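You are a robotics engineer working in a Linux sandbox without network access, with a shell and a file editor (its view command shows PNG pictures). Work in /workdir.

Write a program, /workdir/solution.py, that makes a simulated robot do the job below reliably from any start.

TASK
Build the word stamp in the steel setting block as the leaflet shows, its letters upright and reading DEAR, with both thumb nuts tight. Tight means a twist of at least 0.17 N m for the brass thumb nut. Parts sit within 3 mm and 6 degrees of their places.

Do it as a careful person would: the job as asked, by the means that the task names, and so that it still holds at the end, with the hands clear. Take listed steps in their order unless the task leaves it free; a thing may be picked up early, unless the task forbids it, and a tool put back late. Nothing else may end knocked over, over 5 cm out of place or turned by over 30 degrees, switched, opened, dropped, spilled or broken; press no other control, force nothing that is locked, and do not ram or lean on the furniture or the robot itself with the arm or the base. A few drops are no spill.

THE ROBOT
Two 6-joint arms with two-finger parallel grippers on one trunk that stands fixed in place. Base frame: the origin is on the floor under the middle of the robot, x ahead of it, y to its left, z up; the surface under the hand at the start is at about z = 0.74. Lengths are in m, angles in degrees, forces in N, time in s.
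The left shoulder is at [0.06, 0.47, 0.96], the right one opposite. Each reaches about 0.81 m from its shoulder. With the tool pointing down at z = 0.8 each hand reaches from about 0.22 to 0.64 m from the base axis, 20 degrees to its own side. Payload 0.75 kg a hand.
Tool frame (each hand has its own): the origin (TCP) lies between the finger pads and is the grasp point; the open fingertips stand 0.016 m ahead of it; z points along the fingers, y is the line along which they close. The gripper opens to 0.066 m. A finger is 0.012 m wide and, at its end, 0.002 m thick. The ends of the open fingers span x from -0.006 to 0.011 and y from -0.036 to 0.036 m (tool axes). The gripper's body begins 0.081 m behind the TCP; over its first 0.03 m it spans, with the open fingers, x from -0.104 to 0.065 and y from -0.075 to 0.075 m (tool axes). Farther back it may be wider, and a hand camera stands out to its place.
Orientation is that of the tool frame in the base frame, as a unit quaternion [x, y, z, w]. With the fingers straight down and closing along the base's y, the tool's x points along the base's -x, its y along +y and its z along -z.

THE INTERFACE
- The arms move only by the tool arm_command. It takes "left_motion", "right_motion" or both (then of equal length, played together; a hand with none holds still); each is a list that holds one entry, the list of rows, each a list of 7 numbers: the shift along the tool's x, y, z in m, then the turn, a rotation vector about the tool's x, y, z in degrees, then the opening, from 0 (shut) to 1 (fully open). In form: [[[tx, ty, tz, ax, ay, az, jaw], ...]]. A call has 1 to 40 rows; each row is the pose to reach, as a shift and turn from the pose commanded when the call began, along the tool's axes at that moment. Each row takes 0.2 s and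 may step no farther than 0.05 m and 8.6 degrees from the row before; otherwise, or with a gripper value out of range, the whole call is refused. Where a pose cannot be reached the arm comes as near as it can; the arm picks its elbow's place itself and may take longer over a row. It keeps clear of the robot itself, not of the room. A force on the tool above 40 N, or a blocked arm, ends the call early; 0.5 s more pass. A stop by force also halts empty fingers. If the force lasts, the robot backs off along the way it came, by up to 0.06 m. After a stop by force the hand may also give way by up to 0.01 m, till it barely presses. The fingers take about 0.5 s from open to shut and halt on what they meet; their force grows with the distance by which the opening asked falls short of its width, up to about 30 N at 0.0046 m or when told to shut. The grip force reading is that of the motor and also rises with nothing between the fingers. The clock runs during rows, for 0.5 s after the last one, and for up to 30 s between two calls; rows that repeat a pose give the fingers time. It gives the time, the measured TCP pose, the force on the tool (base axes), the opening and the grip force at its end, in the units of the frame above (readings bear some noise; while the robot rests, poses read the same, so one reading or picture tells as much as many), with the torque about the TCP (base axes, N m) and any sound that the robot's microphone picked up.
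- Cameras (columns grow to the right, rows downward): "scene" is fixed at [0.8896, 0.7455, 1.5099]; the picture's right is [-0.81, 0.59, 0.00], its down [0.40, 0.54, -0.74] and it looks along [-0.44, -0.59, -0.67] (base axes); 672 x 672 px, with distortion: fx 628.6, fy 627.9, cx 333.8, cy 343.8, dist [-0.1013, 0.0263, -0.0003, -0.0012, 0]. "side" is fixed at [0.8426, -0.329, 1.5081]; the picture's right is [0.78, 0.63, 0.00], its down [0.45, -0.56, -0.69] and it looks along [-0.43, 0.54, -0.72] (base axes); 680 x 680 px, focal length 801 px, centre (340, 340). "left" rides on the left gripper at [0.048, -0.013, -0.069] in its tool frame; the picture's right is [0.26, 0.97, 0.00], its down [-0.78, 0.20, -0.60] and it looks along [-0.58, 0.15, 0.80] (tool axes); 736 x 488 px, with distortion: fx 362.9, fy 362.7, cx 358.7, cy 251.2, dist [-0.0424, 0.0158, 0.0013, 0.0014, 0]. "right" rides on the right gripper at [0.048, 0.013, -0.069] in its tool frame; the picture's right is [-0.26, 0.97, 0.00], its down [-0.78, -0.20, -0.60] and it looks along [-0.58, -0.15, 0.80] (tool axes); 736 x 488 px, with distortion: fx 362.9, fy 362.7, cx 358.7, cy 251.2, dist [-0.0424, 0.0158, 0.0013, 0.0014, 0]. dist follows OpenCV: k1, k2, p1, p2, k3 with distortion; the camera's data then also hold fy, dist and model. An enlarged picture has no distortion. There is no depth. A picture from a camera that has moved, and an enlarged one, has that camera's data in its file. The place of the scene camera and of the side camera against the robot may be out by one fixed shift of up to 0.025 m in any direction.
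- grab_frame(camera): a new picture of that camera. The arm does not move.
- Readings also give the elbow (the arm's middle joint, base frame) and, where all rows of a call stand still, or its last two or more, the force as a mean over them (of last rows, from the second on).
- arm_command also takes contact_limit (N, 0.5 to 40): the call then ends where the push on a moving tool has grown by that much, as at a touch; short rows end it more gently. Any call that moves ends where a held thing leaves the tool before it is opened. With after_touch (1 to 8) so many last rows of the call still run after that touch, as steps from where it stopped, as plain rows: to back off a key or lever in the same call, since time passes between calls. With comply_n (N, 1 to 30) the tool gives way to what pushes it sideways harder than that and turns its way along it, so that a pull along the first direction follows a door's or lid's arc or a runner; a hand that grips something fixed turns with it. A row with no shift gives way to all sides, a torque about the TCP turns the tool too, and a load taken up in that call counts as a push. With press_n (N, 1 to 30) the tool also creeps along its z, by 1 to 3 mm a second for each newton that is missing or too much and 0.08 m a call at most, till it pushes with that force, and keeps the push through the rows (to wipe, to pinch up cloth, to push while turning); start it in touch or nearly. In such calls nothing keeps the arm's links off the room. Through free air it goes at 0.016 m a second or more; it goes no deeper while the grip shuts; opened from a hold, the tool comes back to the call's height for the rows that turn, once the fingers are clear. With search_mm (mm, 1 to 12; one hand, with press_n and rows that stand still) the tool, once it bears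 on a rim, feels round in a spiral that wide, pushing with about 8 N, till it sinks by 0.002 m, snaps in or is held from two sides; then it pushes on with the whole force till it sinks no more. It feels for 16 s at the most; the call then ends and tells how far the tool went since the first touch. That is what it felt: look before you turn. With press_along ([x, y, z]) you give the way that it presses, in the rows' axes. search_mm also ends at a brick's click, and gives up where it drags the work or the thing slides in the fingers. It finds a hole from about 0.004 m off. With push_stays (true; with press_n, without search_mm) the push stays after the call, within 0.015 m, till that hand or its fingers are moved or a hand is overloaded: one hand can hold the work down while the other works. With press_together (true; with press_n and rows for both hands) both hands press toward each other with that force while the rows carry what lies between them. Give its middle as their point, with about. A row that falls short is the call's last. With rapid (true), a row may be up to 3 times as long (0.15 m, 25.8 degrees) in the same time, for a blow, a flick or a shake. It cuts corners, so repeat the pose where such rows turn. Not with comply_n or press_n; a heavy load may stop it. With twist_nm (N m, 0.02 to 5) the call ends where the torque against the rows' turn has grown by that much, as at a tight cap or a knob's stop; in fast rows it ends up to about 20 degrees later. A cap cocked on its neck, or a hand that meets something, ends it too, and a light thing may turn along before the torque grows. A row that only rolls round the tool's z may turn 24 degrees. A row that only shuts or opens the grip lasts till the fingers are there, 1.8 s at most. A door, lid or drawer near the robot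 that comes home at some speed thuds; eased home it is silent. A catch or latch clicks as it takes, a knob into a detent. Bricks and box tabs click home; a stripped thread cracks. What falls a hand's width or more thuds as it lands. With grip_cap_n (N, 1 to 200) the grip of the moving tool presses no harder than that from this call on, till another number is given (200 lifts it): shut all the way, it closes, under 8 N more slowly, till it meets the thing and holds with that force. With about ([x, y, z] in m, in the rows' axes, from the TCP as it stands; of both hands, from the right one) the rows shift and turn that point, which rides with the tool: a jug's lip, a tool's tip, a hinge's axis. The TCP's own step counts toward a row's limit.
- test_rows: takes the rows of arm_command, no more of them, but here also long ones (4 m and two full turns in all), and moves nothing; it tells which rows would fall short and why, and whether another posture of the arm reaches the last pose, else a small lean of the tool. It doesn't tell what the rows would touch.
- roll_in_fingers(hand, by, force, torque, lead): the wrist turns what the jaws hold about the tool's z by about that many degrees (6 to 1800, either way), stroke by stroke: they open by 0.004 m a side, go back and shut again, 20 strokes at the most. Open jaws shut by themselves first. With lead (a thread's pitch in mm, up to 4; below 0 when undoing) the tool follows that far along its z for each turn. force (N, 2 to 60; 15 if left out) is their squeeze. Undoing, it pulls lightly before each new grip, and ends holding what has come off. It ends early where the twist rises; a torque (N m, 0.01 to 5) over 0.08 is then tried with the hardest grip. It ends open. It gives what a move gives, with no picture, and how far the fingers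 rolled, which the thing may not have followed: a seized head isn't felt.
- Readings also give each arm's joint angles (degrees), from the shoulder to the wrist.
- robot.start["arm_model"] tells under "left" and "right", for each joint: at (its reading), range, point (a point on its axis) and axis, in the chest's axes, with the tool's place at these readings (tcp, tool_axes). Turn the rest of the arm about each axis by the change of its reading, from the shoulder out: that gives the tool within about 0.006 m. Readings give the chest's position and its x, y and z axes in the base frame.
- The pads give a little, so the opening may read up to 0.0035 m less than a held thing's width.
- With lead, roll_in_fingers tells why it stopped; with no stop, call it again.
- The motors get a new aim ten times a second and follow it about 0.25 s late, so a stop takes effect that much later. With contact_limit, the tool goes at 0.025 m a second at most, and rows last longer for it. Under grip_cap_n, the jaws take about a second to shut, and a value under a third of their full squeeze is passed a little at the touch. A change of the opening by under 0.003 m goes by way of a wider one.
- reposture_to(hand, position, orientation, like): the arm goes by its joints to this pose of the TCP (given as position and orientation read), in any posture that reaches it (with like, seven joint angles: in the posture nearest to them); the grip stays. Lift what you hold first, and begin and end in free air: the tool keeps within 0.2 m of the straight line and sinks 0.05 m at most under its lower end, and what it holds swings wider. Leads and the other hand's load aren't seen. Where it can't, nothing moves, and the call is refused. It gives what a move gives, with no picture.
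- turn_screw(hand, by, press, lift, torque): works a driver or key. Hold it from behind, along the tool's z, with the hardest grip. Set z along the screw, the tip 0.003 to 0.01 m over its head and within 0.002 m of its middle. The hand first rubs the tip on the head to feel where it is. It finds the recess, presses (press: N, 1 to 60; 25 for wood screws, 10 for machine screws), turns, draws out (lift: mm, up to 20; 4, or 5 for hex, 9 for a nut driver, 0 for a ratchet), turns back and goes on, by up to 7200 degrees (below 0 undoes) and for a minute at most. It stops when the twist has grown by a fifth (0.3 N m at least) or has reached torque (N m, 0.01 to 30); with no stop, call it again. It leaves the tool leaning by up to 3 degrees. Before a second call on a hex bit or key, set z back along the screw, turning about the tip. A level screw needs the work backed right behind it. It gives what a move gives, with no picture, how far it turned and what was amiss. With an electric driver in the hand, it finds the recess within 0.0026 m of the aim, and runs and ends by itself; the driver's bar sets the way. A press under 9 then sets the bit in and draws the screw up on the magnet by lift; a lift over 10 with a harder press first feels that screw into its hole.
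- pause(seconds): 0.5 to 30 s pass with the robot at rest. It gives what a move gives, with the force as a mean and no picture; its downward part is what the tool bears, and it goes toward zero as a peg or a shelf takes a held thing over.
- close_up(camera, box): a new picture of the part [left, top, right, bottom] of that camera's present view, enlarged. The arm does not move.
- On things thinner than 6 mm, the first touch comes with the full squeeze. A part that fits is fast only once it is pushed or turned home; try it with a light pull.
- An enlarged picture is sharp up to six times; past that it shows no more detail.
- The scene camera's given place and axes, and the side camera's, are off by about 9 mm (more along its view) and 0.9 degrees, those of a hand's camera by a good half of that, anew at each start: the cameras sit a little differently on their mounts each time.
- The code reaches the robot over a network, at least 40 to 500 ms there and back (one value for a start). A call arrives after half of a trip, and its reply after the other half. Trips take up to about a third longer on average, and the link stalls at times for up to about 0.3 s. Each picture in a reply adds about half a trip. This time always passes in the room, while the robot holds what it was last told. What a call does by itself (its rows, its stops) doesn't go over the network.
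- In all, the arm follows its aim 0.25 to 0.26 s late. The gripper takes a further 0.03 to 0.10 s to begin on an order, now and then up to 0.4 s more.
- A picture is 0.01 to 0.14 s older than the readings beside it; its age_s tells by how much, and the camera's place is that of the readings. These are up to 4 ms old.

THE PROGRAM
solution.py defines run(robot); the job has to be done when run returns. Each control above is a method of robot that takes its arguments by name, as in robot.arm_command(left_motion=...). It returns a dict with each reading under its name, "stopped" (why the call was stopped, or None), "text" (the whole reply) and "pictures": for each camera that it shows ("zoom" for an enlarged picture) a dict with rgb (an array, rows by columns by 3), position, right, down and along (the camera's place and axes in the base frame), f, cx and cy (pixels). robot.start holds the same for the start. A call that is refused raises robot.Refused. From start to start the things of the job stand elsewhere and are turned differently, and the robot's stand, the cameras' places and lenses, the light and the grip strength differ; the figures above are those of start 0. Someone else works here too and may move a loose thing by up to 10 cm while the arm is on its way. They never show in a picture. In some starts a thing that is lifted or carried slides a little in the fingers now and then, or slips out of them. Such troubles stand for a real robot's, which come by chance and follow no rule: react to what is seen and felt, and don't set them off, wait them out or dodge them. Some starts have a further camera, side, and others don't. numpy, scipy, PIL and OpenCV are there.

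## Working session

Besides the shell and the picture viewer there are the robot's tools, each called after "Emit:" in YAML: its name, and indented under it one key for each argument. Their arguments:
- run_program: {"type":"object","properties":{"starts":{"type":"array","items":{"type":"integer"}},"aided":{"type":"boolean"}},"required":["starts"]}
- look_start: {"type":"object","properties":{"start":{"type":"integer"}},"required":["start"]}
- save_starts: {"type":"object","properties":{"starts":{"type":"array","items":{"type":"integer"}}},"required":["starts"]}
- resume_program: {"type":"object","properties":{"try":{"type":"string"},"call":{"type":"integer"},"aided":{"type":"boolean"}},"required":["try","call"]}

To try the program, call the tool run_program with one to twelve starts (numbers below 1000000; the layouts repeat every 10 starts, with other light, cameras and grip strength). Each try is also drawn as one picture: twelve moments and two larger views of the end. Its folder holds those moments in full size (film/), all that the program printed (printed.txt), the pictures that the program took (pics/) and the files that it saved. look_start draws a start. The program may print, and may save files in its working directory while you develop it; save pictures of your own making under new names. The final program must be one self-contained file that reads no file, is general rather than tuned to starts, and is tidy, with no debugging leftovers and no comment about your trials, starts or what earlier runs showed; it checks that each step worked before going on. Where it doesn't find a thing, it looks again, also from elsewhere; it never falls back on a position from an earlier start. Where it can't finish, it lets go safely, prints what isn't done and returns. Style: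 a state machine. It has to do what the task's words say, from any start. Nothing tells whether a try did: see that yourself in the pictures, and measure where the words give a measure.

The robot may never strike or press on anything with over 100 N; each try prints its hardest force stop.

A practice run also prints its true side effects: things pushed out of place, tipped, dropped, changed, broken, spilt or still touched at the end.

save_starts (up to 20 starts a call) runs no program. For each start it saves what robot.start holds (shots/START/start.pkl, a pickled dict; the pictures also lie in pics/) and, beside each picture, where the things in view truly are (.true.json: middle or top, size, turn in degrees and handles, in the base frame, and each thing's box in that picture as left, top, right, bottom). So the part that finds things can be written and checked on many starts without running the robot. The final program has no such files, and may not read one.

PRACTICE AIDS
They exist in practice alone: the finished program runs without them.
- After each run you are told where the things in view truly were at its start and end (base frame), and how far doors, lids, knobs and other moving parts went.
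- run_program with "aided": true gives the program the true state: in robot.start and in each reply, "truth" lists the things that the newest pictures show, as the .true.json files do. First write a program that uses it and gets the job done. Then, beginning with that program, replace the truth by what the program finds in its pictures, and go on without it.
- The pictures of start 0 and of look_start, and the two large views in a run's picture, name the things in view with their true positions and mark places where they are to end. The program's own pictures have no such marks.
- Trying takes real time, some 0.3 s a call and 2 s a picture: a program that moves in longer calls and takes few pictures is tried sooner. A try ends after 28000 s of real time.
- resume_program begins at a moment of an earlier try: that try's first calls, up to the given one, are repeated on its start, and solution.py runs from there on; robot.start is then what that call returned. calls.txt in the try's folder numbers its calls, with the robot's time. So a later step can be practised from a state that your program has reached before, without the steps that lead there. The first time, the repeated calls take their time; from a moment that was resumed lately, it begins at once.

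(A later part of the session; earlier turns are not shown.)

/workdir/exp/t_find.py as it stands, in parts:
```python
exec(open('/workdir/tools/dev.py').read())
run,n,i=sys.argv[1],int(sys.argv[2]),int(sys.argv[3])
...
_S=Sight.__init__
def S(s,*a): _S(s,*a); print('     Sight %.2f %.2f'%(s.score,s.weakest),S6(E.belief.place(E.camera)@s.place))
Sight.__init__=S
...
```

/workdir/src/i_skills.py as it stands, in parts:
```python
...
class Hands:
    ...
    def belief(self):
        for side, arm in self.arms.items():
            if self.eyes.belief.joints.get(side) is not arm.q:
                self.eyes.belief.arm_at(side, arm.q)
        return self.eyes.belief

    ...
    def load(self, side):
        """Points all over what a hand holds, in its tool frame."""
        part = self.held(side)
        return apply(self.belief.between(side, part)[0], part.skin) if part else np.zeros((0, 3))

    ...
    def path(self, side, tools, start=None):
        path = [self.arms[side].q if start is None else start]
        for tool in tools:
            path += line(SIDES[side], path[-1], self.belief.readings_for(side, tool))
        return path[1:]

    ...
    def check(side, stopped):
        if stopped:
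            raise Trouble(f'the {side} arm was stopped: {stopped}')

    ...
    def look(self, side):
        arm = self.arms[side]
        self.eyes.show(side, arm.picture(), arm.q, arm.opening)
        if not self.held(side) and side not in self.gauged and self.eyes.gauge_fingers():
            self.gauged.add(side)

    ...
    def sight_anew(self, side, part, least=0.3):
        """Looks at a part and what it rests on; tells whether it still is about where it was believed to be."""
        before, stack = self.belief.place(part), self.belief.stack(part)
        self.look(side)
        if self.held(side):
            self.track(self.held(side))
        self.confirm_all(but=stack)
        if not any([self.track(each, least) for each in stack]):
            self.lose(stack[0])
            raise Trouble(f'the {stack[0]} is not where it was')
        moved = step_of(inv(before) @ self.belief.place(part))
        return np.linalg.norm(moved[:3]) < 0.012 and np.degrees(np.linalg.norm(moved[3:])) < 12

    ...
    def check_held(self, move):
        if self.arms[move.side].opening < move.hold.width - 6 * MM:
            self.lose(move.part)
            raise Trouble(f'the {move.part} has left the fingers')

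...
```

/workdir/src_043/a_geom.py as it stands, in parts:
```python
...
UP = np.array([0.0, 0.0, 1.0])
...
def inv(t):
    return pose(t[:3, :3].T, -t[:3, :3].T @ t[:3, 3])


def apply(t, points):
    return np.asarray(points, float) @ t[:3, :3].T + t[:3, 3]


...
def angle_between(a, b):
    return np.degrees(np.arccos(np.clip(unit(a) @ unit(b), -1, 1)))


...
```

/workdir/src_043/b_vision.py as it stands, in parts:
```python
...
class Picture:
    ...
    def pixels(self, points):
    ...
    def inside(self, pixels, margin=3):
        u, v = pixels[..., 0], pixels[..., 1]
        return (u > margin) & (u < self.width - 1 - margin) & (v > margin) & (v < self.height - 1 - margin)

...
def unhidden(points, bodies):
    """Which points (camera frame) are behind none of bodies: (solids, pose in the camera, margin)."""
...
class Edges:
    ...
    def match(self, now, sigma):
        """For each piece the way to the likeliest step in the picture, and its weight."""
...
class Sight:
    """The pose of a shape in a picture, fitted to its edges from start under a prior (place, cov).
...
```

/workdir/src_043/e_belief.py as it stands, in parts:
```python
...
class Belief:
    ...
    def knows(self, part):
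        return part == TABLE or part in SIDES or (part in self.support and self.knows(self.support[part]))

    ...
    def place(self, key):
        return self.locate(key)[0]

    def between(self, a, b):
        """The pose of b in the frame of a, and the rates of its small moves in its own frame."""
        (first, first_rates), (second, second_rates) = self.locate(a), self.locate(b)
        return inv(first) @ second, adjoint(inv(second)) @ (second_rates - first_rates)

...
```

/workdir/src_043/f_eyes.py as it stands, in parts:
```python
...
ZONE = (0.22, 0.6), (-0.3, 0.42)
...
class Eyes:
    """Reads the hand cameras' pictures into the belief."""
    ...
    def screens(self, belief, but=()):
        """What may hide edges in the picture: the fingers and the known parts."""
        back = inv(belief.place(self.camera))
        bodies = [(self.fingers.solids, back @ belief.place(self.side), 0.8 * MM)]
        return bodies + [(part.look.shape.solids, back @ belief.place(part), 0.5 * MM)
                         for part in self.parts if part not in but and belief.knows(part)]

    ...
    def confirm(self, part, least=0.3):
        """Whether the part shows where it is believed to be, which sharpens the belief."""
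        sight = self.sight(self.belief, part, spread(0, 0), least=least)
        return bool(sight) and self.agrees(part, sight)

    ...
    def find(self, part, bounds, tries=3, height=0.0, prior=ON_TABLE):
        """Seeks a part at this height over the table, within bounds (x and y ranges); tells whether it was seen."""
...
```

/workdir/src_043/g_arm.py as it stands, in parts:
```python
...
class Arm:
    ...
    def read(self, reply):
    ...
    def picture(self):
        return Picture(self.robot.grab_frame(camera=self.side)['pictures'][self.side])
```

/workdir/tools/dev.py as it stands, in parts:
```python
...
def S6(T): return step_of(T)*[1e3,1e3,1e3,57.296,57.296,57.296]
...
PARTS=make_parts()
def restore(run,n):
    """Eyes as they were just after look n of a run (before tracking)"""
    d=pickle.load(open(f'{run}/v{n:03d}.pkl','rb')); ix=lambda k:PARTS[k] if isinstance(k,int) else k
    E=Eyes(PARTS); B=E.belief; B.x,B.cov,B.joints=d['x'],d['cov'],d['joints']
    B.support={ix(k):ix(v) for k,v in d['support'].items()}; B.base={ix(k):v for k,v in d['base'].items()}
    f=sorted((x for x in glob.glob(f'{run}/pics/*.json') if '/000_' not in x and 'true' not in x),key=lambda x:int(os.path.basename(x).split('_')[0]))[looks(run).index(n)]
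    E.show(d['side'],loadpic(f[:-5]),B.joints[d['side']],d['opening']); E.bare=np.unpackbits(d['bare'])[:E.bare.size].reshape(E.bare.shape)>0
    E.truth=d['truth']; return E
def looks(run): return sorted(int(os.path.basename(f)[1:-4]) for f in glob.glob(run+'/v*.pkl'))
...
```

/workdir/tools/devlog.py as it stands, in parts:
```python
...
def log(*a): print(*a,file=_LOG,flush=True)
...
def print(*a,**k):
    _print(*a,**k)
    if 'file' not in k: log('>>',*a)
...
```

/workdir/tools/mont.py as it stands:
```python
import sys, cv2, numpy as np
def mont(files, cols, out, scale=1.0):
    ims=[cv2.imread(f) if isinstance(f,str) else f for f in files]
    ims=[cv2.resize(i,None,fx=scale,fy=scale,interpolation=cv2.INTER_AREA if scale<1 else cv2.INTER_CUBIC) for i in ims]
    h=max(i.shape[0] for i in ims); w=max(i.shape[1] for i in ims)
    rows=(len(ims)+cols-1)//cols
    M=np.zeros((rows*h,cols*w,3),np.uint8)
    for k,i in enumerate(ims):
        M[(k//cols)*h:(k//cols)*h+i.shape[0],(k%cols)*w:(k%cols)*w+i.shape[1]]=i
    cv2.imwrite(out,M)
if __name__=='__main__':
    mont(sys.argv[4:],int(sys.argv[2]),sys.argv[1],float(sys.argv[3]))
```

View /tmp/m.png

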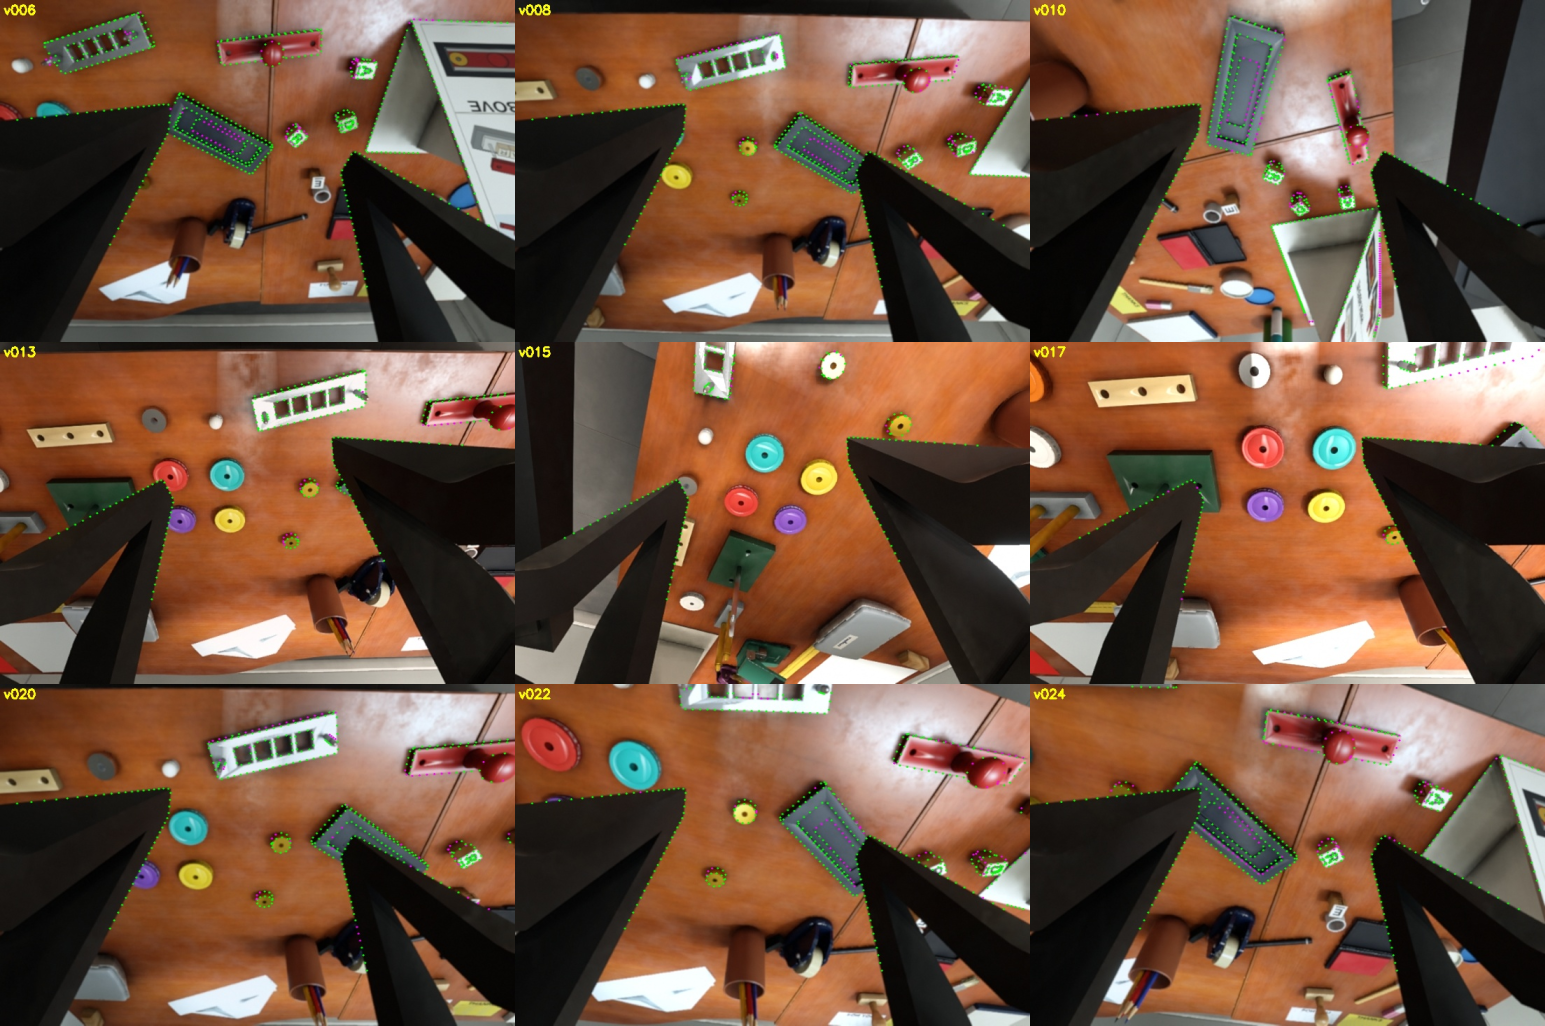

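```bash
cd /workdir && cat > exp/t_find2.py <<'E'
exec(open('/workdir/tools/dev.py').read())
run,i=sys.argv[1],int(sys.argv[2])
_S=Sight.__init__
def S(s,*a): _S(s,*a); print('     Sight %.2f %.2f'%(s.score,s.weakest),S6(E.belief.place(E.camera)@s.place))
Sight.__init__=S
_P=Eyes.painted
def P(s,look,place,others):
    r=_P(s,look,place,others)
    spots = apply(place, look.spots); px=s.picture.pixels(spots)
    print('     painted',r); return r
Eyes.painted=P
_cc=np.corrcoef
def cc(a,b): r=_cc(a,b); print('       corr %.2f'%r[0,1]); return r
np.corrcoef=cc
for n in sys.argv[3:]:
    E=restore(run,int(n)); part=PARTS[i]; print('look',n)
    for p in PARTS[:-1]:
        if p is not part and E.belief.knows(p): Sight.__init__=_S; E.confirm(p); Sight.__init__=S
    print('find',E.find(part,ZONE))
E
python exp/t_find2.py runs/043_start148 4 6 10 24 119 137
```

```text
look 6
     Sight 0.80 0.79 [382.85 324.62 743.17  -0.23  -0.39  25.19]
       corr -0.53
     painted False
     Sight 0.69 0.61 [405.09 254.53 746.43  -0.36  -1.94  47.13]
       corr -0.54
     painted False
     Sight 0.56 0.51 [ 279.67   12.84  735.39   -4.77    1.59 -163.83]
       corr -0.07
     painted False
find False
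look 10
       corr -0.76
     painted True
       corr -0.74
     painted True
     Sight 0.68 0.66 [503.35 304.69 739.78  -0.01   0.05 -96.89]
       corr -0.63
     painted False
     Sight 0.31 0.23 [320.11 297.94 739.79   0.     0.01   0.78]
find False
look 24
     painted True
     painted True
       corr -0.85
     painted True
       corr -0.85
     painted True
     Sight 0.71 0.66 [504.55 303.61 739.77   0.02  -0.01 -86.59]
       corr -0.61
     painted False
     Sight 0.26 0.23 [317.79 302.37 739.71  -0.01  -0.02 -12.09]
find False
look 119
       corr -0.83
     painted True
       corr -0.82
     painted True
     painted True
find False
look 137
     painted True
       corr -0.85
     painted True
     Sight 0.32 0.28 [317.64 302.12 739.55   0.    -0.01  -2.31]
find False
```

```bash
cd /workdir && for r in runs/03[3-9]_* runs/04*; do n=$(grep -c "left the fingers" $r/printed.txt); if [ $n -gt 0 ]; then echo "$r: $(grep "left the fingers\|not found\|is not where" $r/printed.txt | sed 's/has left the fingers/DROP/; s/is not where it was/NW/' | tr '\n' ';' | cut -c1-330) | notdone $(grep -c 'Not done' $r/printed.txt)"; fi; done; ls runs/043_start147 | grep -v "^[sv][0-9]"
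```

```text
runs/040_start120: pick: the setting block NW;retreat: the handle DROP; | notdone 9
calls.txt
film
film.png
log.txt
pics
printed.txt
solution.py
```

```bash
cd /workdir && for r in runs/03[3-9]_* runs/04*; do n=$(grep -c "leaves\|left the\|held thing\|thud" $r/log.txt); if [ $n -gt 0 ]; then echo "$r: $(grep -v "^The \|^Not done" $r/printed.txt | sed 's/is not where it was/NW/; s/arm was stopped//; s/the //g' | cut -c1-70| tr '\n' ';' | cut -c1-330) | notdone $(grep -c 'Not done' $r/printed.txt)"; fi; done
```

```text
runs/033_start102: pick: fingers do not get down to letter E;pick: fingers do not get down to letter E;insert: letter E does not go in;insert: letter A does not go in;pick: setting block NW;pick: arm_command was refused: row 1 steps farther than a row can; not;insert: left : stopped in row 12 (left hand): held thing left tool; co;screw: fingers do | notdone 4
runs/033_start106: insert: setting block NW;insert: setting block NW;screw: left : stopped in row 6 (left hand): held thing left tool; comm;screw: hand was pushed off second nut;screw: hand was pushed off first nut;screw: fingers do not come to rest round first nut;screw: fingers do not come to rest round first nut;screw: left : stopped in row 6 ( | notdone 2
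runs/033_start107: insert: setting block NW;screw: right : stopped in row 11 (right hand): held thing left tool; c;screw: setting block NW;screw: setting block NW;screw: setting block NW;screw: setting block NW;screw: setting block NW;screw: setting block NW;screw: setting block NW;screw: setting block NW;screw: setting block NW;screw: setting blo | notdone 3
runs/040_start113: survey: left : it fell short;recover: left : it fell short;pick: letter E NW;screw: fingers do not come to rest round first nut;screw: fingers do not come to rest round first nut;screw: hand was pushed off first nut;screw: hand was pushed off first nut; | notdone 6
runs/040_start117: insert: right : stopped in row 10 (right hand): held thing left tool; ;pick: second nut NW;pick: second nut NW;pick: second nut NW;survey: left : it fell short;recover: left : it fell short;recover: left : it fell short; | notdone 5
runs/040_start120: insert: handle does not go in;pick: setting block NW;survey: left : it fell short;recover: left : it fell short;recover: left : it fell short;recover: left : it fell short;survey: left : it fell short;retreat: handle has left fingers; | notdone 9
runs/041_start122: verify: handle NW left;insert: left : stopped in row 11 (left hand): held thing left tool; co;pick: first nut NW;choose: not found: [first nut];choose: not found: [first nut];choose: not found: [first nut]; | notdone 6
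runs/041_start123: insert: left : stopped in row 15 (left hand): held thing left tool; co;pick: frame NW;pick: frame NW;pick: frame NW;screw: fingers do not come to rest round second nut; | notdone 0
runs/041_start124: set_down: right : stopped in row 11 (right hand): held thing left tool;insert: left : stopped in row 11 (left hand): held thing left tool; co;insert: left : stopped in row 16 (left hand): held thing left tool; co;screw: hand was pushed off second nut;screw: setting block NW;screw: hand was pushed off second nut;screw: setting bl | notdone 3
runs/041_start125: screw: hand was pushed off first nut;screw: fingers do not come to rest round first nut;screw: hand was pushed off first nut;screw: hand was pushed off first nut;screw: hand was pushed off first nut;screw: hand was pushed off first nut;screw: hand was pushed off first nut; | notdone 2
runs/041_start128: screw: fingers do not come to rest round first nut;screw: fingers do not come to rest round second nut;screw: fingers do not come to rest round second nut;screw: fingers do not come to rest round second nut;screw: fingers do not come to rest round second nut;screw: hand was pushed off second nut;screw: hand was pushed off second | notdone 3
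runs/041_start129: screw: hand was pushed off first nut;screw: hand was pushed off first nut;screw: hand was pushed off first nut; | notdone 0
runs/041_start130: screw: hand was pushed off second nut; | notdone 0
runs/041_start131: screw: fingers do not come to rest round second nut;screw: hand was pushed off first nut;screw: hand was pushed off first nut;screw: hand was pushed off first nut; | notdone 0
runs/041_start132: insert: left : stopped in row 10 (left hand): held thing left tool; co;screw: hand was pushed off second nut; | notdone 0
runs/042_start141: pick: handle NW;insert: left : stopped in row 9 (left hand): held thing left tool; com;insert: hand was pushed off second nut;screw: fingers do not come to rest round second nut; | notdone 0
runs/043_start147: insert: right : stopped in row 14 (right hand): held thing left tool; ;verify: handle NW left;insert: left : stopped in row 17 (left hand): held thing left tool; co;pick: first nut NW;choose: not found: [first nut];pick: first nut NW;pick: first nut NW;pick: first nut NW;pick: first nut NW; | notdone 6
runs/043_start150: set_down: right : stopped in row 10 (right hand): held thing left tool;pick: first nut NW; | notdone 0
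runs/043_start153: insert: left : stopped in row 15 (left hand): held thing left tool; co; | notdone 0
runs/043_start154: insert: left : stopped in row 17 (left hand): held thing left tool; co;set_down: right : stopped in row 17 (right hand): held thing left tool; | notdone 0
runs/043_start155: insert: left : stopped in row 4 (left hand): held thing left tool; com;retreat: left : it fell short; | notdone 0
runs/043_start156: pick: letter D NW;set_down: right : stopped in row 12 (right hand): held thing left tool; | notdone 0
```

```bash
cd /workdir && for r in runs/03[3-9]_* runs/04*; do python - "$r" <<'E'
import sys,re
r=sys.argv[1]
import os
if not os.path.exists(r+'/log.txt'): sys.exit()
st=''; mv=''; picks=0
for l in open(r+'/log.txt'):
    if l.startswith('=='): st=l.strip(); picks+= l.startswith('== PICK')
    if l.startswith('  move'): mv=l.strip()
    if l.startswith('   #') and 'held thing left' in l and 'SCREW' not in st: print(r[5:],picks,st[:34],'|',mv[5:75],'|',re.sub(r'\(.*','',l.strip())[:110])
E
done
```

```text
033_start102 14 == INSERT handle at 552 cpu 190 | handle left hold [-16.8   0.   18.5   0.    0. ] -> frame [ 0.   0.  2 | #553 t1347 l arm_ xyz [417.9  61.3 826.6] F [ 5.1 -7.6 -2.1] w 0.1 g 19 stopped in row 12 
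040_start117 9 == INSERT second nut at 370 cpu 88 | second nut right hold [  1.63  -2.83  24.06 -60.     0.94] -> frame [- | #371 t702 r arm_ xyz [314.3 -82.8 806.7] F [ 2.6  3.3 -0.2] w 0.2 g 26 stopped in row 10 
041_start122 10 == INSERT first nut at 342 cpu 108 | first nut left hold [ 3.24  1.87 24.07 30.    1.07] -> frame [-54.     | #343 t752 l arm_ xyz [357.    9.1 807. ] F [ 1.  -3.5  0.8] w 0.0 g 23 stopped in row 11 
041_start123 2 == INSERT frame at 59 cpu 35 | frame left hold [ 3.53  0.   23.09  0.   10.  ] -> setting block [ 0.  | #60 t126 l arm_ xyz [424.2  40.8 801.3] F [ 2.26 -3.26  1.07] w 0.3 g 21 stopped in row 15 
041_start124 11 == SET_DOWN second nut at 423 cpu  | second nut right hold [ -3.24   1.87  24.07 150.     1.07] -> table [3 | #424 t877 r arm_ xyz [418.8 -69.4 802.4] F [ 2.8  1.4 -0.9] w 0.0 g 20 stopped in row 11 
041_start124 13 == INSERT second nut at 464 cpu 12 | second nut left hold [ 3.74  0.   24.07  0.    1.07] -> frame [-54.    | #465 t970 l arm_ xyz [324.8   3.3 808.3] F [ 2.1 -4.1  1.1] w 0.1 g 20 stopped in row 11 
041_start124 14 == INSERT second nut at 481 cpu 13 | second nut left hold [  -3.24   -1.87   24.07 -150.      1.07] -> fram | #483 t1016 l arm_ xyz [417.2  31.1 845.6] F [ 4.  -4.1  0.2] w 0.2 g 20 stopped in row 16 
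041_start132 12 == INSERT second nut at 476 cpu 13 | second nut left hold [ 3.24  1.87 24.07 30.    1.07] -> frame [54.   0 | #477 t1001 l arm_ xyz [327.5  10.8 799.5] F [-0.9  1.3  0.1] w 0.0 g 26 stopped in row 10 
042_start141 9 == INSERT handle at 270 cpu 93 | handle left hold [ 16.8   0.   18.5 180.    0. ] -> frame [ 0.   0.  2 | #271 t592 l arm_ xyz [333.9 134.4 804.3] F [ 1.7 -3.1 -1.1] w 0.0 g 26 stopped in row 9 
043_start147 1 == INSERT frame at 26 cpu 33 | frame right hold [ -5.74   0.    22.28 180.    20.  ] -> setting block | #27 t92 r arm_ xyz [473.6 -19.  795. ] F [ 7.1  6.  -2.1] w 0.0 g 17 stopped in row 14 
043_start147 8 == INSERT first nut at 317 cpu 122 | first nut left hold [  -1.9    -3.29   20.77 -120.      1.07] -> frame | #318 t758 l arm_ xyz [416.   97.8 845.5] F [-3.95  3.89  0.42] w 0.1 g 20 stopped in row 17 
043_start150 10 == SET_DOWN first nut at 337 cpu 1 | first nut right hold [ 0.    3.8  20.77 90.    1.07] -> table [340. -4 | #338 t747 r arm_ xyz [ 420.2 -111.3  799.1] F [ 2.3  1.8 -0.3] w 0.3 g 26 stopped in row 10 
043_start153 8 == INSERT handle at 285 cpu 113 | handle left hold [ 18.99  -0.    18.52 180.    10.  ] -> frame [  0.   | #286 t623 l arm_ xyz [440.4  77.9 818.8] F [ 5.5 -5.2 -1.3] w 0.1 g 26 stopped in row 15 
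043_start154 11 == INSERT first nut at 385 cpu 136 | first nut left hold [ 3.29  1.9  20.77 30.    1.07] -> frame [54.   0. | #386 t878 l arm_ xyz [347.9  81.  816.7] F [-0.2 -0.2  0.6] w 0.1 g 26 stopped in row 17 
043_start154 13 == SET_DOWN second nut at 485 cpu  | second nut right hold [  -3.29   -1.9    20.77 -150.      1.07] -> tab | #486 t1128 r arm_ xyz [312.1  -5.1 802. ] F [-2.15 -5.    1.08] w 0.0 g 26 stopped in row 17 
043_start155 8 == INSERT handle at 270 cpu 99 | handle left hold [-16.8   0.   18.5   0.    0. ] -> frame [ 0.   0.  2 | #271 t561 l arm_ xyz [460.7 123.  822.8] F [ 0.5 -0.6  1.6] w 0.0 g 26 stopped in row 4 
043_start156 10 == SET_DOWN second nut at 374 cpu  | second nut right hold [ -0.    -3.8   20.77 -90.     1.07] -> table [3 | #375 t869 r arm_ xyz [315.  -82.9 789.7] F [ 2.8  4.  -1.9] w 0.0 g 26 stopped in row 12 
```

```bash
cd /workdir && cat > /tmp/slides.py <<'E'
import sys,re,glob,numpy as np
for r in sorted(glob.glob('runs/04[1-3]_*')):
    L=open(r+'/log.txt').read().split('\n'); out=[]
    for i,l in enumerate(L):
        m=re.match(r'\s+sight (.*?) (ok|NO) (\S+) moved \[(.*)\]',l)
        if not m: continue
        n=L[i+1]+L[i+2]
        if m.group(2)=='ok' and (m.group(1)+' on left' in n or m.group(1)+' on right' in n):
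            v=np.array(m.group(4).split(),float)
            if np.abs(v[:3]).max()>2.6 or np.abs(v[3:]).max()>4: out.append('%s %s'%(m.group(1),v.round(1)))
    if out: print(r[5:],*out,sep='\n    ')
E
python /tmp/slides.py | head -120
```

```text
041_start122
    letter A [ 2.5 -0.9  1.2 -1.1 -7.5  0.2]
041_start123
    frame [-1.6 -0.6 -2.8 -2.9  1.5  0.2]
    letter D [-0.8  0.3  2.9 -0.7  4.9  1. ]
    letter A [ 3.  -0.  -1.  -0.7 -0.6  0.6]
    second nut [ 0.8  0.9 -3.7  2.9 -3.2 -0. ]
041_start124
    letter A [-0.2 -0.2 -2.6 -0.5  0.1 -0.5]
    first nut [ 1.3  2.6 -0.9  3.3 -0.2 -0. ]
    second nut [-3.   0.3 -1.7  0.6  2.9  0. ]
041_start126
    letter D [-2.8 -0.6  0.8 -0.7  7.5 -0.1]
041_start128
    letter A [ 0.1 -1.9 -6.6  0.   2.  -0.2]
    second nut [-0.5  2.8 -0.7  0.4  0.4 -0. ]
    second nut [-0.9  1.4  0.2 -0.   5.   0. ]
    second nut [-0.7 -2.6 -0.3 -1.9 -0.6 -0. ]
    second nut [ 0.4 -2.8  0.1  0.  -0.2 -0. ]
041_start129
    letter D [-2.9 -0.1  0.2 -0.1  5.4  0. ]
041_start130
    letter D [-0.2  3.3  0.4  6.   0.1  1. ]
041_start131
    letter A [ 0.2 -0.5 -3.4 -2.9 -1.1 -0. ]
    second nut [ 0.2  3.2 -1.   2.3  0.6  0. ]
041_start132
    letter E [-2.8 -0.2  0.2 -0.4  5.3 -0. ]
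    letter R [ 2.   0.6  2.9  0.6 -1.6 -0.8]
    first nut [ 1.   1.  -3.8  2.2 -1.3 -0. ]
042_start135
    first nut [-2.4  0.7  3.9 -3.1 19.1  0.1]
042_start136
    letter R [-3.8  0.4  2.  -0.   8.   2.2]
042_start138
    letter E [ 2.8  0.2  0.6  0.2 -6.   0.2]
    letter A [-1.3  0.3 -3.3  0.2  6.2 -0. ]
042_start139
    letter A [-3.2 -1.2  2.4 -1.5  4.6  0. ]
042_start141
    letter D [-2.6  1.3 -1.2  2.3  5.3  0.3]
    letter A [-1.3  3.7 -4.6  5.2  1.3  0.6]
    second nut [-2.5 -0.7 -1.3 -4.6  6.2 -0. ]
042_start143
    letter E [-1.2  0.6  0.3  0.8  4.3 -1.2]
042_start145
    first nut [-2.  -0.1  2.  -2.2  7.  -0.1]
043_start147
    frame [-0.9 -0.2 -1.8 -0.8  4.5 -0.1]
043_start151
    letter A [ 2.4 -0.4  0.6 -0.4 -4.6 -0.4]
043_start153
    letter D [-2.9  0.3  2.1  0.4  3.7 -1.1]
043_start157
    handle [-0.8 -0.2 -1.2 -1.   4.8 -0. ]
```

```bash
cd /workdir && ls runs/040_start117/v3[7-9]*.jpg runs/040_start117/v4*.jpg | tr '\n' ' '; echo; ls runs/043_start147/v3[1-9]*.jpg runs/043_start147/v4*.jpg | tr '\n' ' '; echo; ls runs/041_start122/v3[4-9]*.jpg | tr '\n' ' '; python tools/mont.py /tmp/m.png 3 0.7 $(ls runs/040_start117/v3[7-9]*.jpg | head -3) $(ls runs/043_start147/v3[2-9]*.jpg | head -3) $(ls runs/041_start122/v3[4-9]*.jpg | sed -n 2,4p)
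```

```text
runs/040_start117/v377.jpg runs/040_start117/v379.jpg runs/040_start117/v381.jpg runs/040_start117/v384.jpg runs/040_start117/v386.jpg runs/040_start117/v390.jpg runs/040_start117/v392.jpg runs/040_start117/v394.jpg runs/040_start117/v396.jpg runs/040_start117/v399.jpg runs/040_start117/v401.jpg runs/040_start117/v406.jpg runs/040_start117/v408.jpg runs/040_start117/v410.jpg runs/040_start117/v413.jpg runs/040_start117/v415.jpg runs/040_start117/v419.jpg runs/040_start117/v421.jpg runs/040_start117/v423.jpg runs/040_start117/v425.jpg runs/040_start117/v428.jpg runs/040_start117/v430.jpg runs/040_start117/v435.jpg runs/040_start117/v437.jpg runs/040_start117/v439.jpg runs/040_start117/v442.jpg runs/040_start117/v444.jpg runs/040_start117/v448.jpg runs/040_start117/v450.jpg runs/040_start117/v452.jpg runs/040_start117/v454.jpg runs/040_start117/v457.jpg runs/040_start117/v460.jpg runs/040_start117/v466.jpg runs/040_start117/v468.jpg runs/040_start117/v470.jpg runs/040_start117/v473.jpg runs/040_start117/v475.jpg runs/040_start117/v479.jpg runs/040_start117/v481.jpg 
runs/043_start147/v324.jpg runs/043_start147/v327.jpg runs/043_start147/v333.jpg runs/043_start147/v335.jpg runs/043_start147/v337.jpg runs/043_start147/v339.jpg runs/043_start147/v342.jpg runs/043_start147/v344.jpg runs/043_start147/v346.jpg runs/043_start147/v349.jpg runs/043_start147/v351.jpg runs/043_start147/v353.jpg runs/043_start147/v359.jpg runs/043_start147/v361.jpg runs/043_start147/v363.jpg runs/043_start147/v365.jpg runs/043_start147/v368.jpg runs/043_start147/v370.jpg runs/043_start147/v372.jpg runs/043_start147/v375.jpg runs/043_start147/v377.jpg runs/043_start147/v379.jpg runs/043_start147/v385.jpg runs/043_start147/v387.jpg runs/043_start147/v389.jpg runs/043_start147/v391.jpg runs/043_start147/v393.jpg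 runs/043_start147/v395.jpg runs/043_start147/v401.jpg runs/043_start147/v404.jpg runs/043_start147/v407.jpg runs/043_start147/v409.jpg runs/043_start147/v415.jpg runs/043_start147/v418.jpg 
runs/041_start122/v349.jpg runs/041_start122/v352.jpg runs/041_start122/v355.jpg runs/041_start122/v358.jpg runs/041_start122/v361.jpg runs/041_start122/v363.jpg runs/041_start122/v365.jpg runs/041_start122/v367.jpg runs/041_start122/v370.jpg runs/041_start122/v376.jpg runs/041_start122/v378.jpg runs/041_start122/v380.jpg runs/041_start122/v383.jpg runs/041_start122/v386.jpg runs/041_start122/v388.jpg runs/041_start122/v390.jpg runs/041_start122/v392.jpg runs/041_start122/v395.jpg runs/041_start122/v397.jpg runs/041_start122/v399.jpg 
```

View /tmp/m.png

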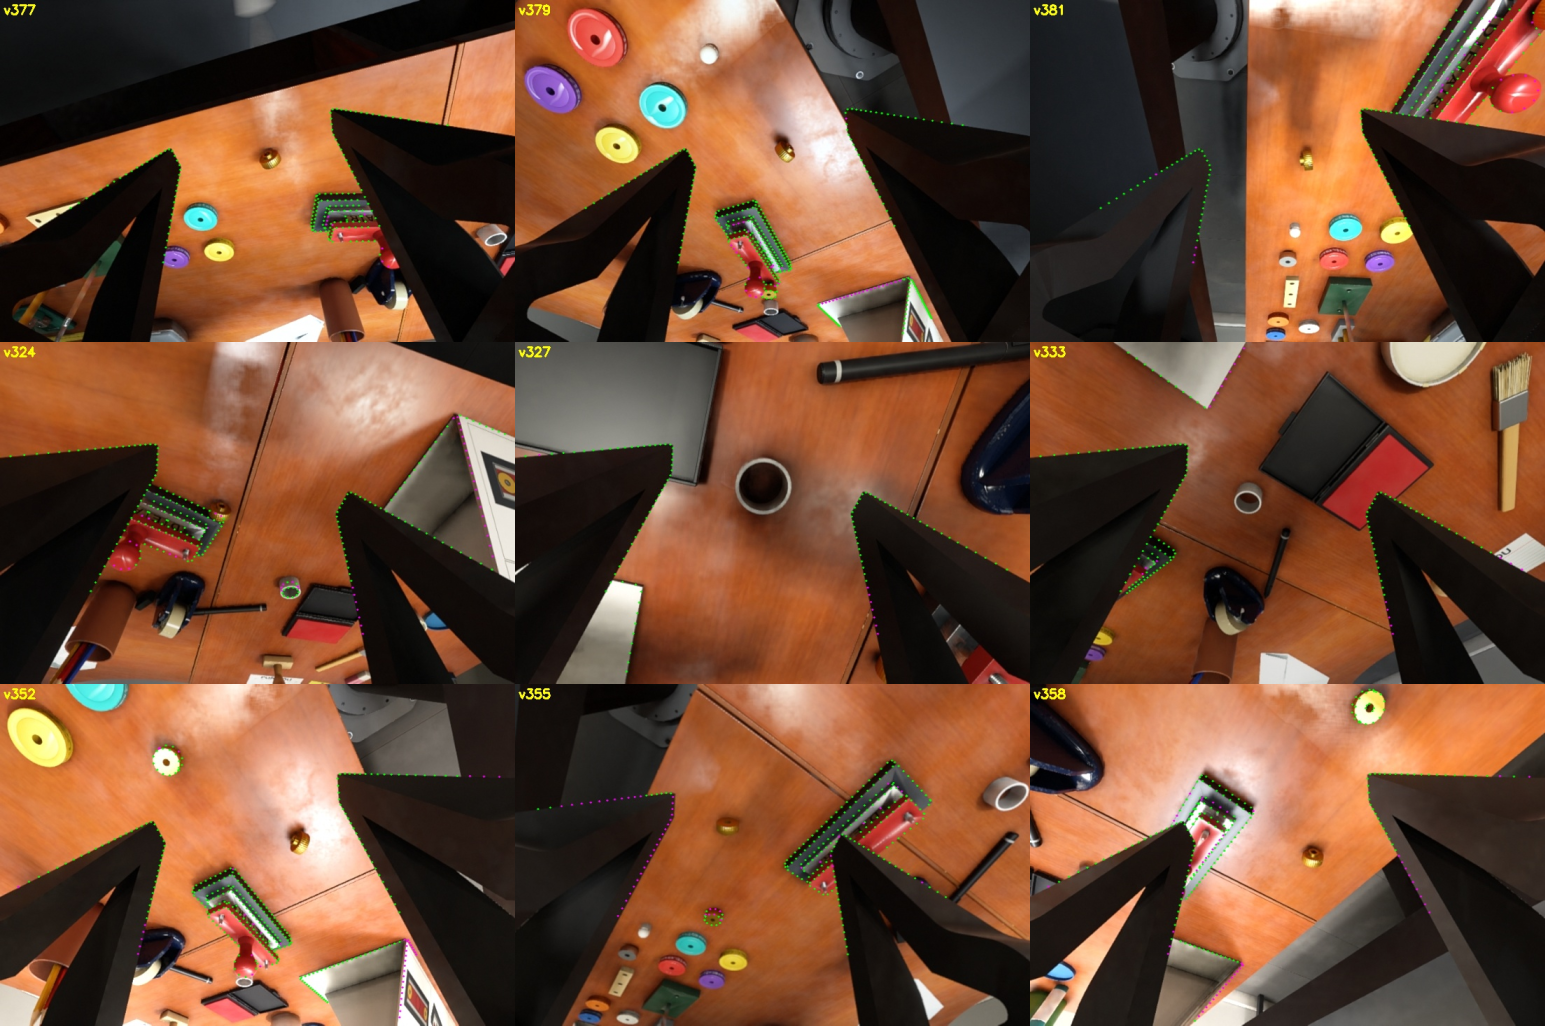

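```bash
cd /workdir && cat > /tmp/c.py <<'E'
exec(open('/workdir/tools/dev.py').read())
ims=[]
for run,n,(u,v) in [('040_start117',377,(385,226)),('040_start117',379,(386,213)),('040_start117',381,(395,228)),('041_start122',352,(428,223)),('041_start122',355,(305,203)),('041_start122',358,(404,246)),('043_start147',324,(316,241))]:
    E=restore('runs/'+run,n); im=E.picture.rgb[v-32:v+32,u-32:u+32,::-1].astype(np.uint8); ims.append(im)
mont(ims,4,'/tmp/m.png',6)
E
python /tmp/c.py; ls exp | tr '\n' ' '
```

```text
base.py c1.py c1a.py c1b.py c1c.py dims.py err.py err2.py err3.py fing.py fing2.py glyph.py glyph2.py leaf.py m1.py m1a.py m1b.py m2.py m3.py m3a.py m3b.py m4.py m4a.py m5.py m5a.py m6.py m6a.py m7.py m7a.py t_astray.py t_bare.py t_blk.py t_cal.py t_comp.py t_comp2.py t_fake.py t_find.py t_find2.py t_frame.py t_leaf.py t_lim.py t_mount.py t_mount2.py t_mount3.py t_plan.py t_plan2.py t_plan3.py t_r.py t_rad.py t_rect.py t_replay.py t_score.py t_survey.py t_zoom.py tt12.pkl tt2.pkl tt22.pkl x_back.py x_big.py x_ins.py x_meas.py x_roll.py x_roll2.py x_roll3.py x_scr.py x_shift.py x_trunk.py 
```

View /tmp/m.png

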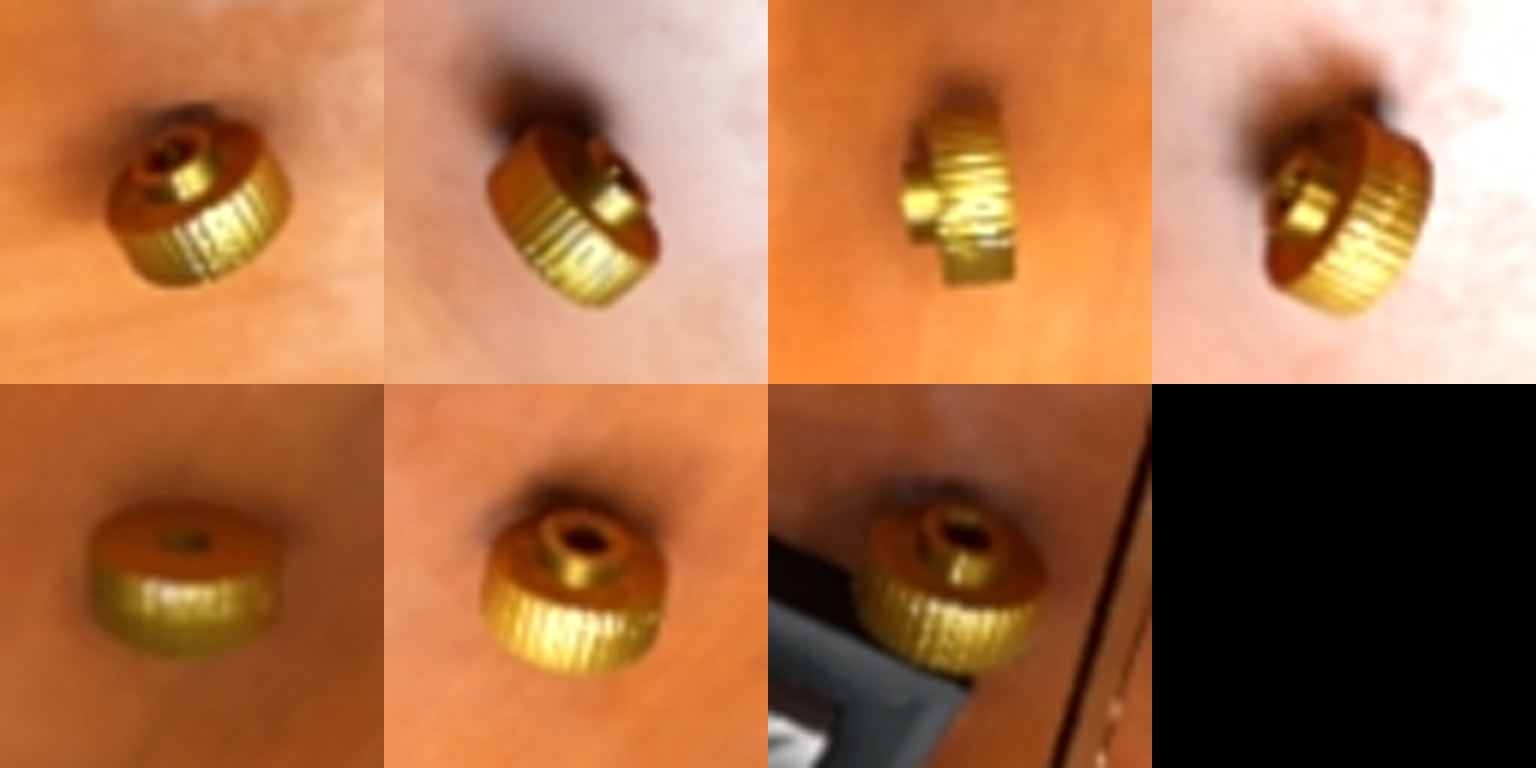

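```bash
cd /workdir && cat > /tmp/c.py <<'E'
exec(open('/workdir/tools/dev.py').read())
ims=[]
for run,n0,i in [('041_start124',424,8),('041_start124',465,8),('041_start124',483,8),('041_start132',477,8),('043_start150',338,7),('043_start154',386,7),('043_start154',486,8),('043_start156',375,8)]:
    run='runs/'+run
    picks=sorted(int(os.path.basename(f)[1:4]) for f in glob.glob(run+'/s*_INSERT.pkl')+glob.glob(run+'/s*_SET_DOWN.pkl'))
    nxt=[p for p in picks if p>n0+3][0]
    for n in [l for l in looks(run) if l<=nxt][-2:]:
        E=restore(run,n); p=E.belief.between(E.camera,PARTS[i])[0]; u,v=E.picture.pixels(apply(p,(0,0,.009))).astype(int); r=int(.024*363/p[2,3])
        im=cv2.resize(E.picture.rgb[max(v-r,0):v+r,max(u-r,0):u+r,::-1].astype(np.uint8),(220,220),interpolation=cv2.INTER_CUBIC); cv2.putText(im,run[-3:]+' %d'%n,(3,15),0,.5,(255,255,255)); ims.append(im)
mont(ims,6,'/tmp/m.png',1)
E
python /tmp/c.py
```

```text
(no output)
```

View /tmp/m.png

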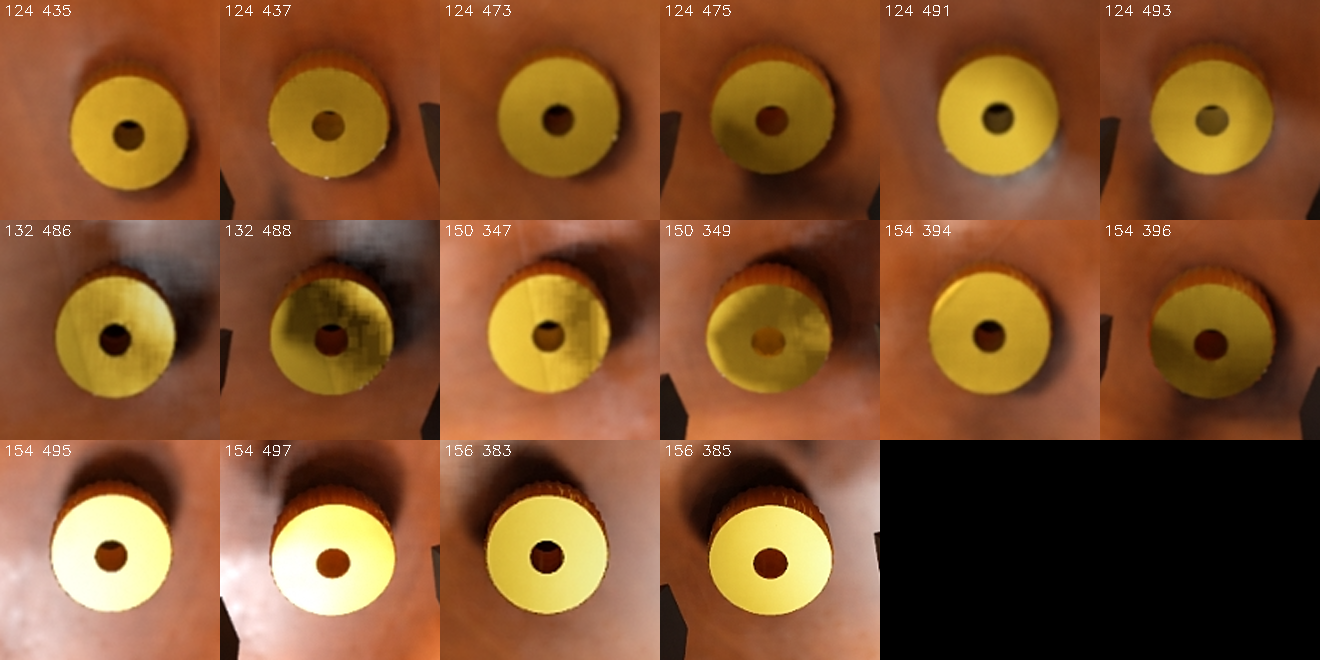

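```bash
cd /workdir && cat > /tmp/c.py <<'E'
exec(open('/workdir/tools/dev.py').read())
ims=[]
for run in ['043_start150','043_start153','043_start156']:
    run='runs/'+run; c=[]
    for n in looks(run):
        d=pickle.load(open(f'{run}/v{n:03d}.pkl','rb'))
        if 2 not in d['support']: continue
        E=restore(run,n); p=E.belief.between(E.camera,PARTS[2])[0]; eye=inv(p)[:3,3]-(0,0,.025); uv=E.picture.pixels(apply(p,(0,0,.025)))
        if E.picture.inside(uv,60) and p[2,3]>.03 and unhidden(apply(p,[(0,0,.02),(0,0,.04)]),E.screens(E.belief,[PARTS[2]])).all(): c.append((angle_between(eye,UP)/(np.linalg.norm(eye)+.1),n))
    for _,n in sorted(c)[-3:]:
        E=restore(run,n); p=E.belief.between(E.camera,PARTS[2])[0]; u,v=E.picture.pixels(apply(p,(0,0,.025))).astype(int); r=int(.05*363/p[2,3])
        im=cv2.resize(E.picture.rgb[max(v-r,0):v+r,max(u-r,0):u+r,::-1].astype(np.uint8),(400,400),interpolation=cv2.INTER_CUBIC); cv2.putText(im,run[-3:]+' %d'%n,(3,15),0,.5,(255,255,255)); ims.append(im)
mont(ims,3,'/tmp/m.png',1)
E
python /tmp/c.py; python - <<'E'
import json,glob
T=json.load(open(glob.glob('/workdir/shots/0/pics/*scene.true.json')[0]))
for t in T['things']: print(t)
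E
```

```text
{'name': 'steel setting block', 'centre': [0.481, 0.105, 0.748], 'size': [0.16, 0.062, 0.016], 'yaw': -102.0, 'tilt': 0, 'foot_top_z': [0.74, 0.756], 'box': [264, 340, 334, 418]}
{'name': 'letter frame', 'centre': [0.368, 0.1, 0.765], 'size': [0.13, 0.038, 0.05], 'yaw': 87.0, 'tilt': 0, 'foot_top_z': [0.74, 0.79], 'box': [319, 314, 378, 378]}
{'name': 'letter block', 'centre': [0.478, 0.227, 0.756], 'size': [0.02, 0.024, 0.031], 'yaw': -171.0, 'tilt': 0, 'foot_top_z': [0.74, 0.771], 'box': [333, 404, 352, 429]}
{'name': 'letter block', 'centre': [0.331, -0.166, 0.756], 'size': [0.02, 0.024, 0.031], 'yaw': -86.0, 'tilt': 0, 'foot_top_z': [0.74, 0.771], 'box': [275, 257, 290, 277]}
{'name': 'letter block', 'centre': [0.314, 0.216, 0.756], 'size': [0.02, 0.024, 0.031], 'yaw': 6.0, 'tilt': 0, 'foot_top_z': [0.74, 0.771], 'box': [405, 358, 424, 381]}
{'name': 'letter block', 'centre': [0.297, -0.02, 0.756], 'size': [0.02, 0.024, 0.031], 'yaw': -150.0, 'tilt': 0, 'foot_top_z': [0.74, 0.771], 'box': [331, 287, 347, 307]}
{'name': 'red stamp handle', 'centre': [0.493, -0.062, 0.768], 'size': [0.13, 0.028, 0.057], 'yaw': 17.0, 'tilt': 0, 'foot_top_z': [0.74, 0.797], 'box': [211, 306, 270, 354]}
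{'name': 'brass thumb nut', 'centre': [0.442, -0.136, 0.747], 'size': [0.025, 0.025, 0.014], 'yaw': -88.0, 'tilt': 0, 'foot_top_z': [0.74, 0.754], 'box': [238, 292, 251, 303]}
{'name': 'brass thumb nut', 'centre': [0.289, 0.085, 0.747], 'size': [0.025, 0.025, 0.014], 'yaw': -176.0, 'tilt': 0, 'foot_top_z': [0.74, 0.754], 'box': [369, 320, 383, 333]}
{'name': 'stamp leaflet', 'centre': [0.39, 0.479, 0.873], 'size': [0.42, 0.193, 0.265], 'yaw': -90.0, 'tilt': 0, 'foot_top_z': [0.74, 1.005], 'box': [353, 301, 673, 648]}
{'name': 'white end cap', 'centre': [0.315, -0.215, 0.75], 'size': [0.016, 0.016, 0.02], 'yaw': 90.0, 'tilt': 0, 'foot_top_z': [0.74, 0.76], 'box': [272, 251, 280, 262]}
{'name': 'ink pad lid', 'centre': [0.571, 0.31, 0.743], 'handles': [[0.532, 0.31, 0.746]], 'moves': 'turns', 'axis': [0.0, -1.0, 0.0], 'pivot': [0.609, 0.31, 0.748], 'now': 178.0, 'shut_open': [0.0, 178.0], 'box': [284, 449, 368, 527]}
{'name': 'teal cipher disc', 'centre': [0.39, -0.205, 0.746], 'size': [0.048, 0.048, 0.012], 'yaw': 12.0, 'tilt': 0, 'foot_top_z': [0.74, 0.752], 'box': [237, 263, 260, 282]}
{'name': 'used-up tape core', 'centre': [0.545, 0.22, 0.749], 'size': [0.029, 0.028, 0.019], 'yaw': 90.0, 'tilt': 0, 'foot_top_z': [0.74, 0.759], 'box': [296, 426, 315, 448]}
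{'name': 'paste tub', 'centre': [0.58, 0.43, 0.755], 'size': [0.07, 0.068, 0.03], 'yaw': 90.0, 'tilt': 0, 'foot_top_z': [0.74, 0.77], 'box': [348, 516, 401, 573]}
{'name': 'glue stick cap', 'centre': [0.535, 0.59, 0.822], 'size': [0.025, 0.025, 0.031], 'yaw': 100.0, 'tilt': 0, 'foot_top_z': [0.806, 0.837], 'box': [480, 578, 507, 609]}
```

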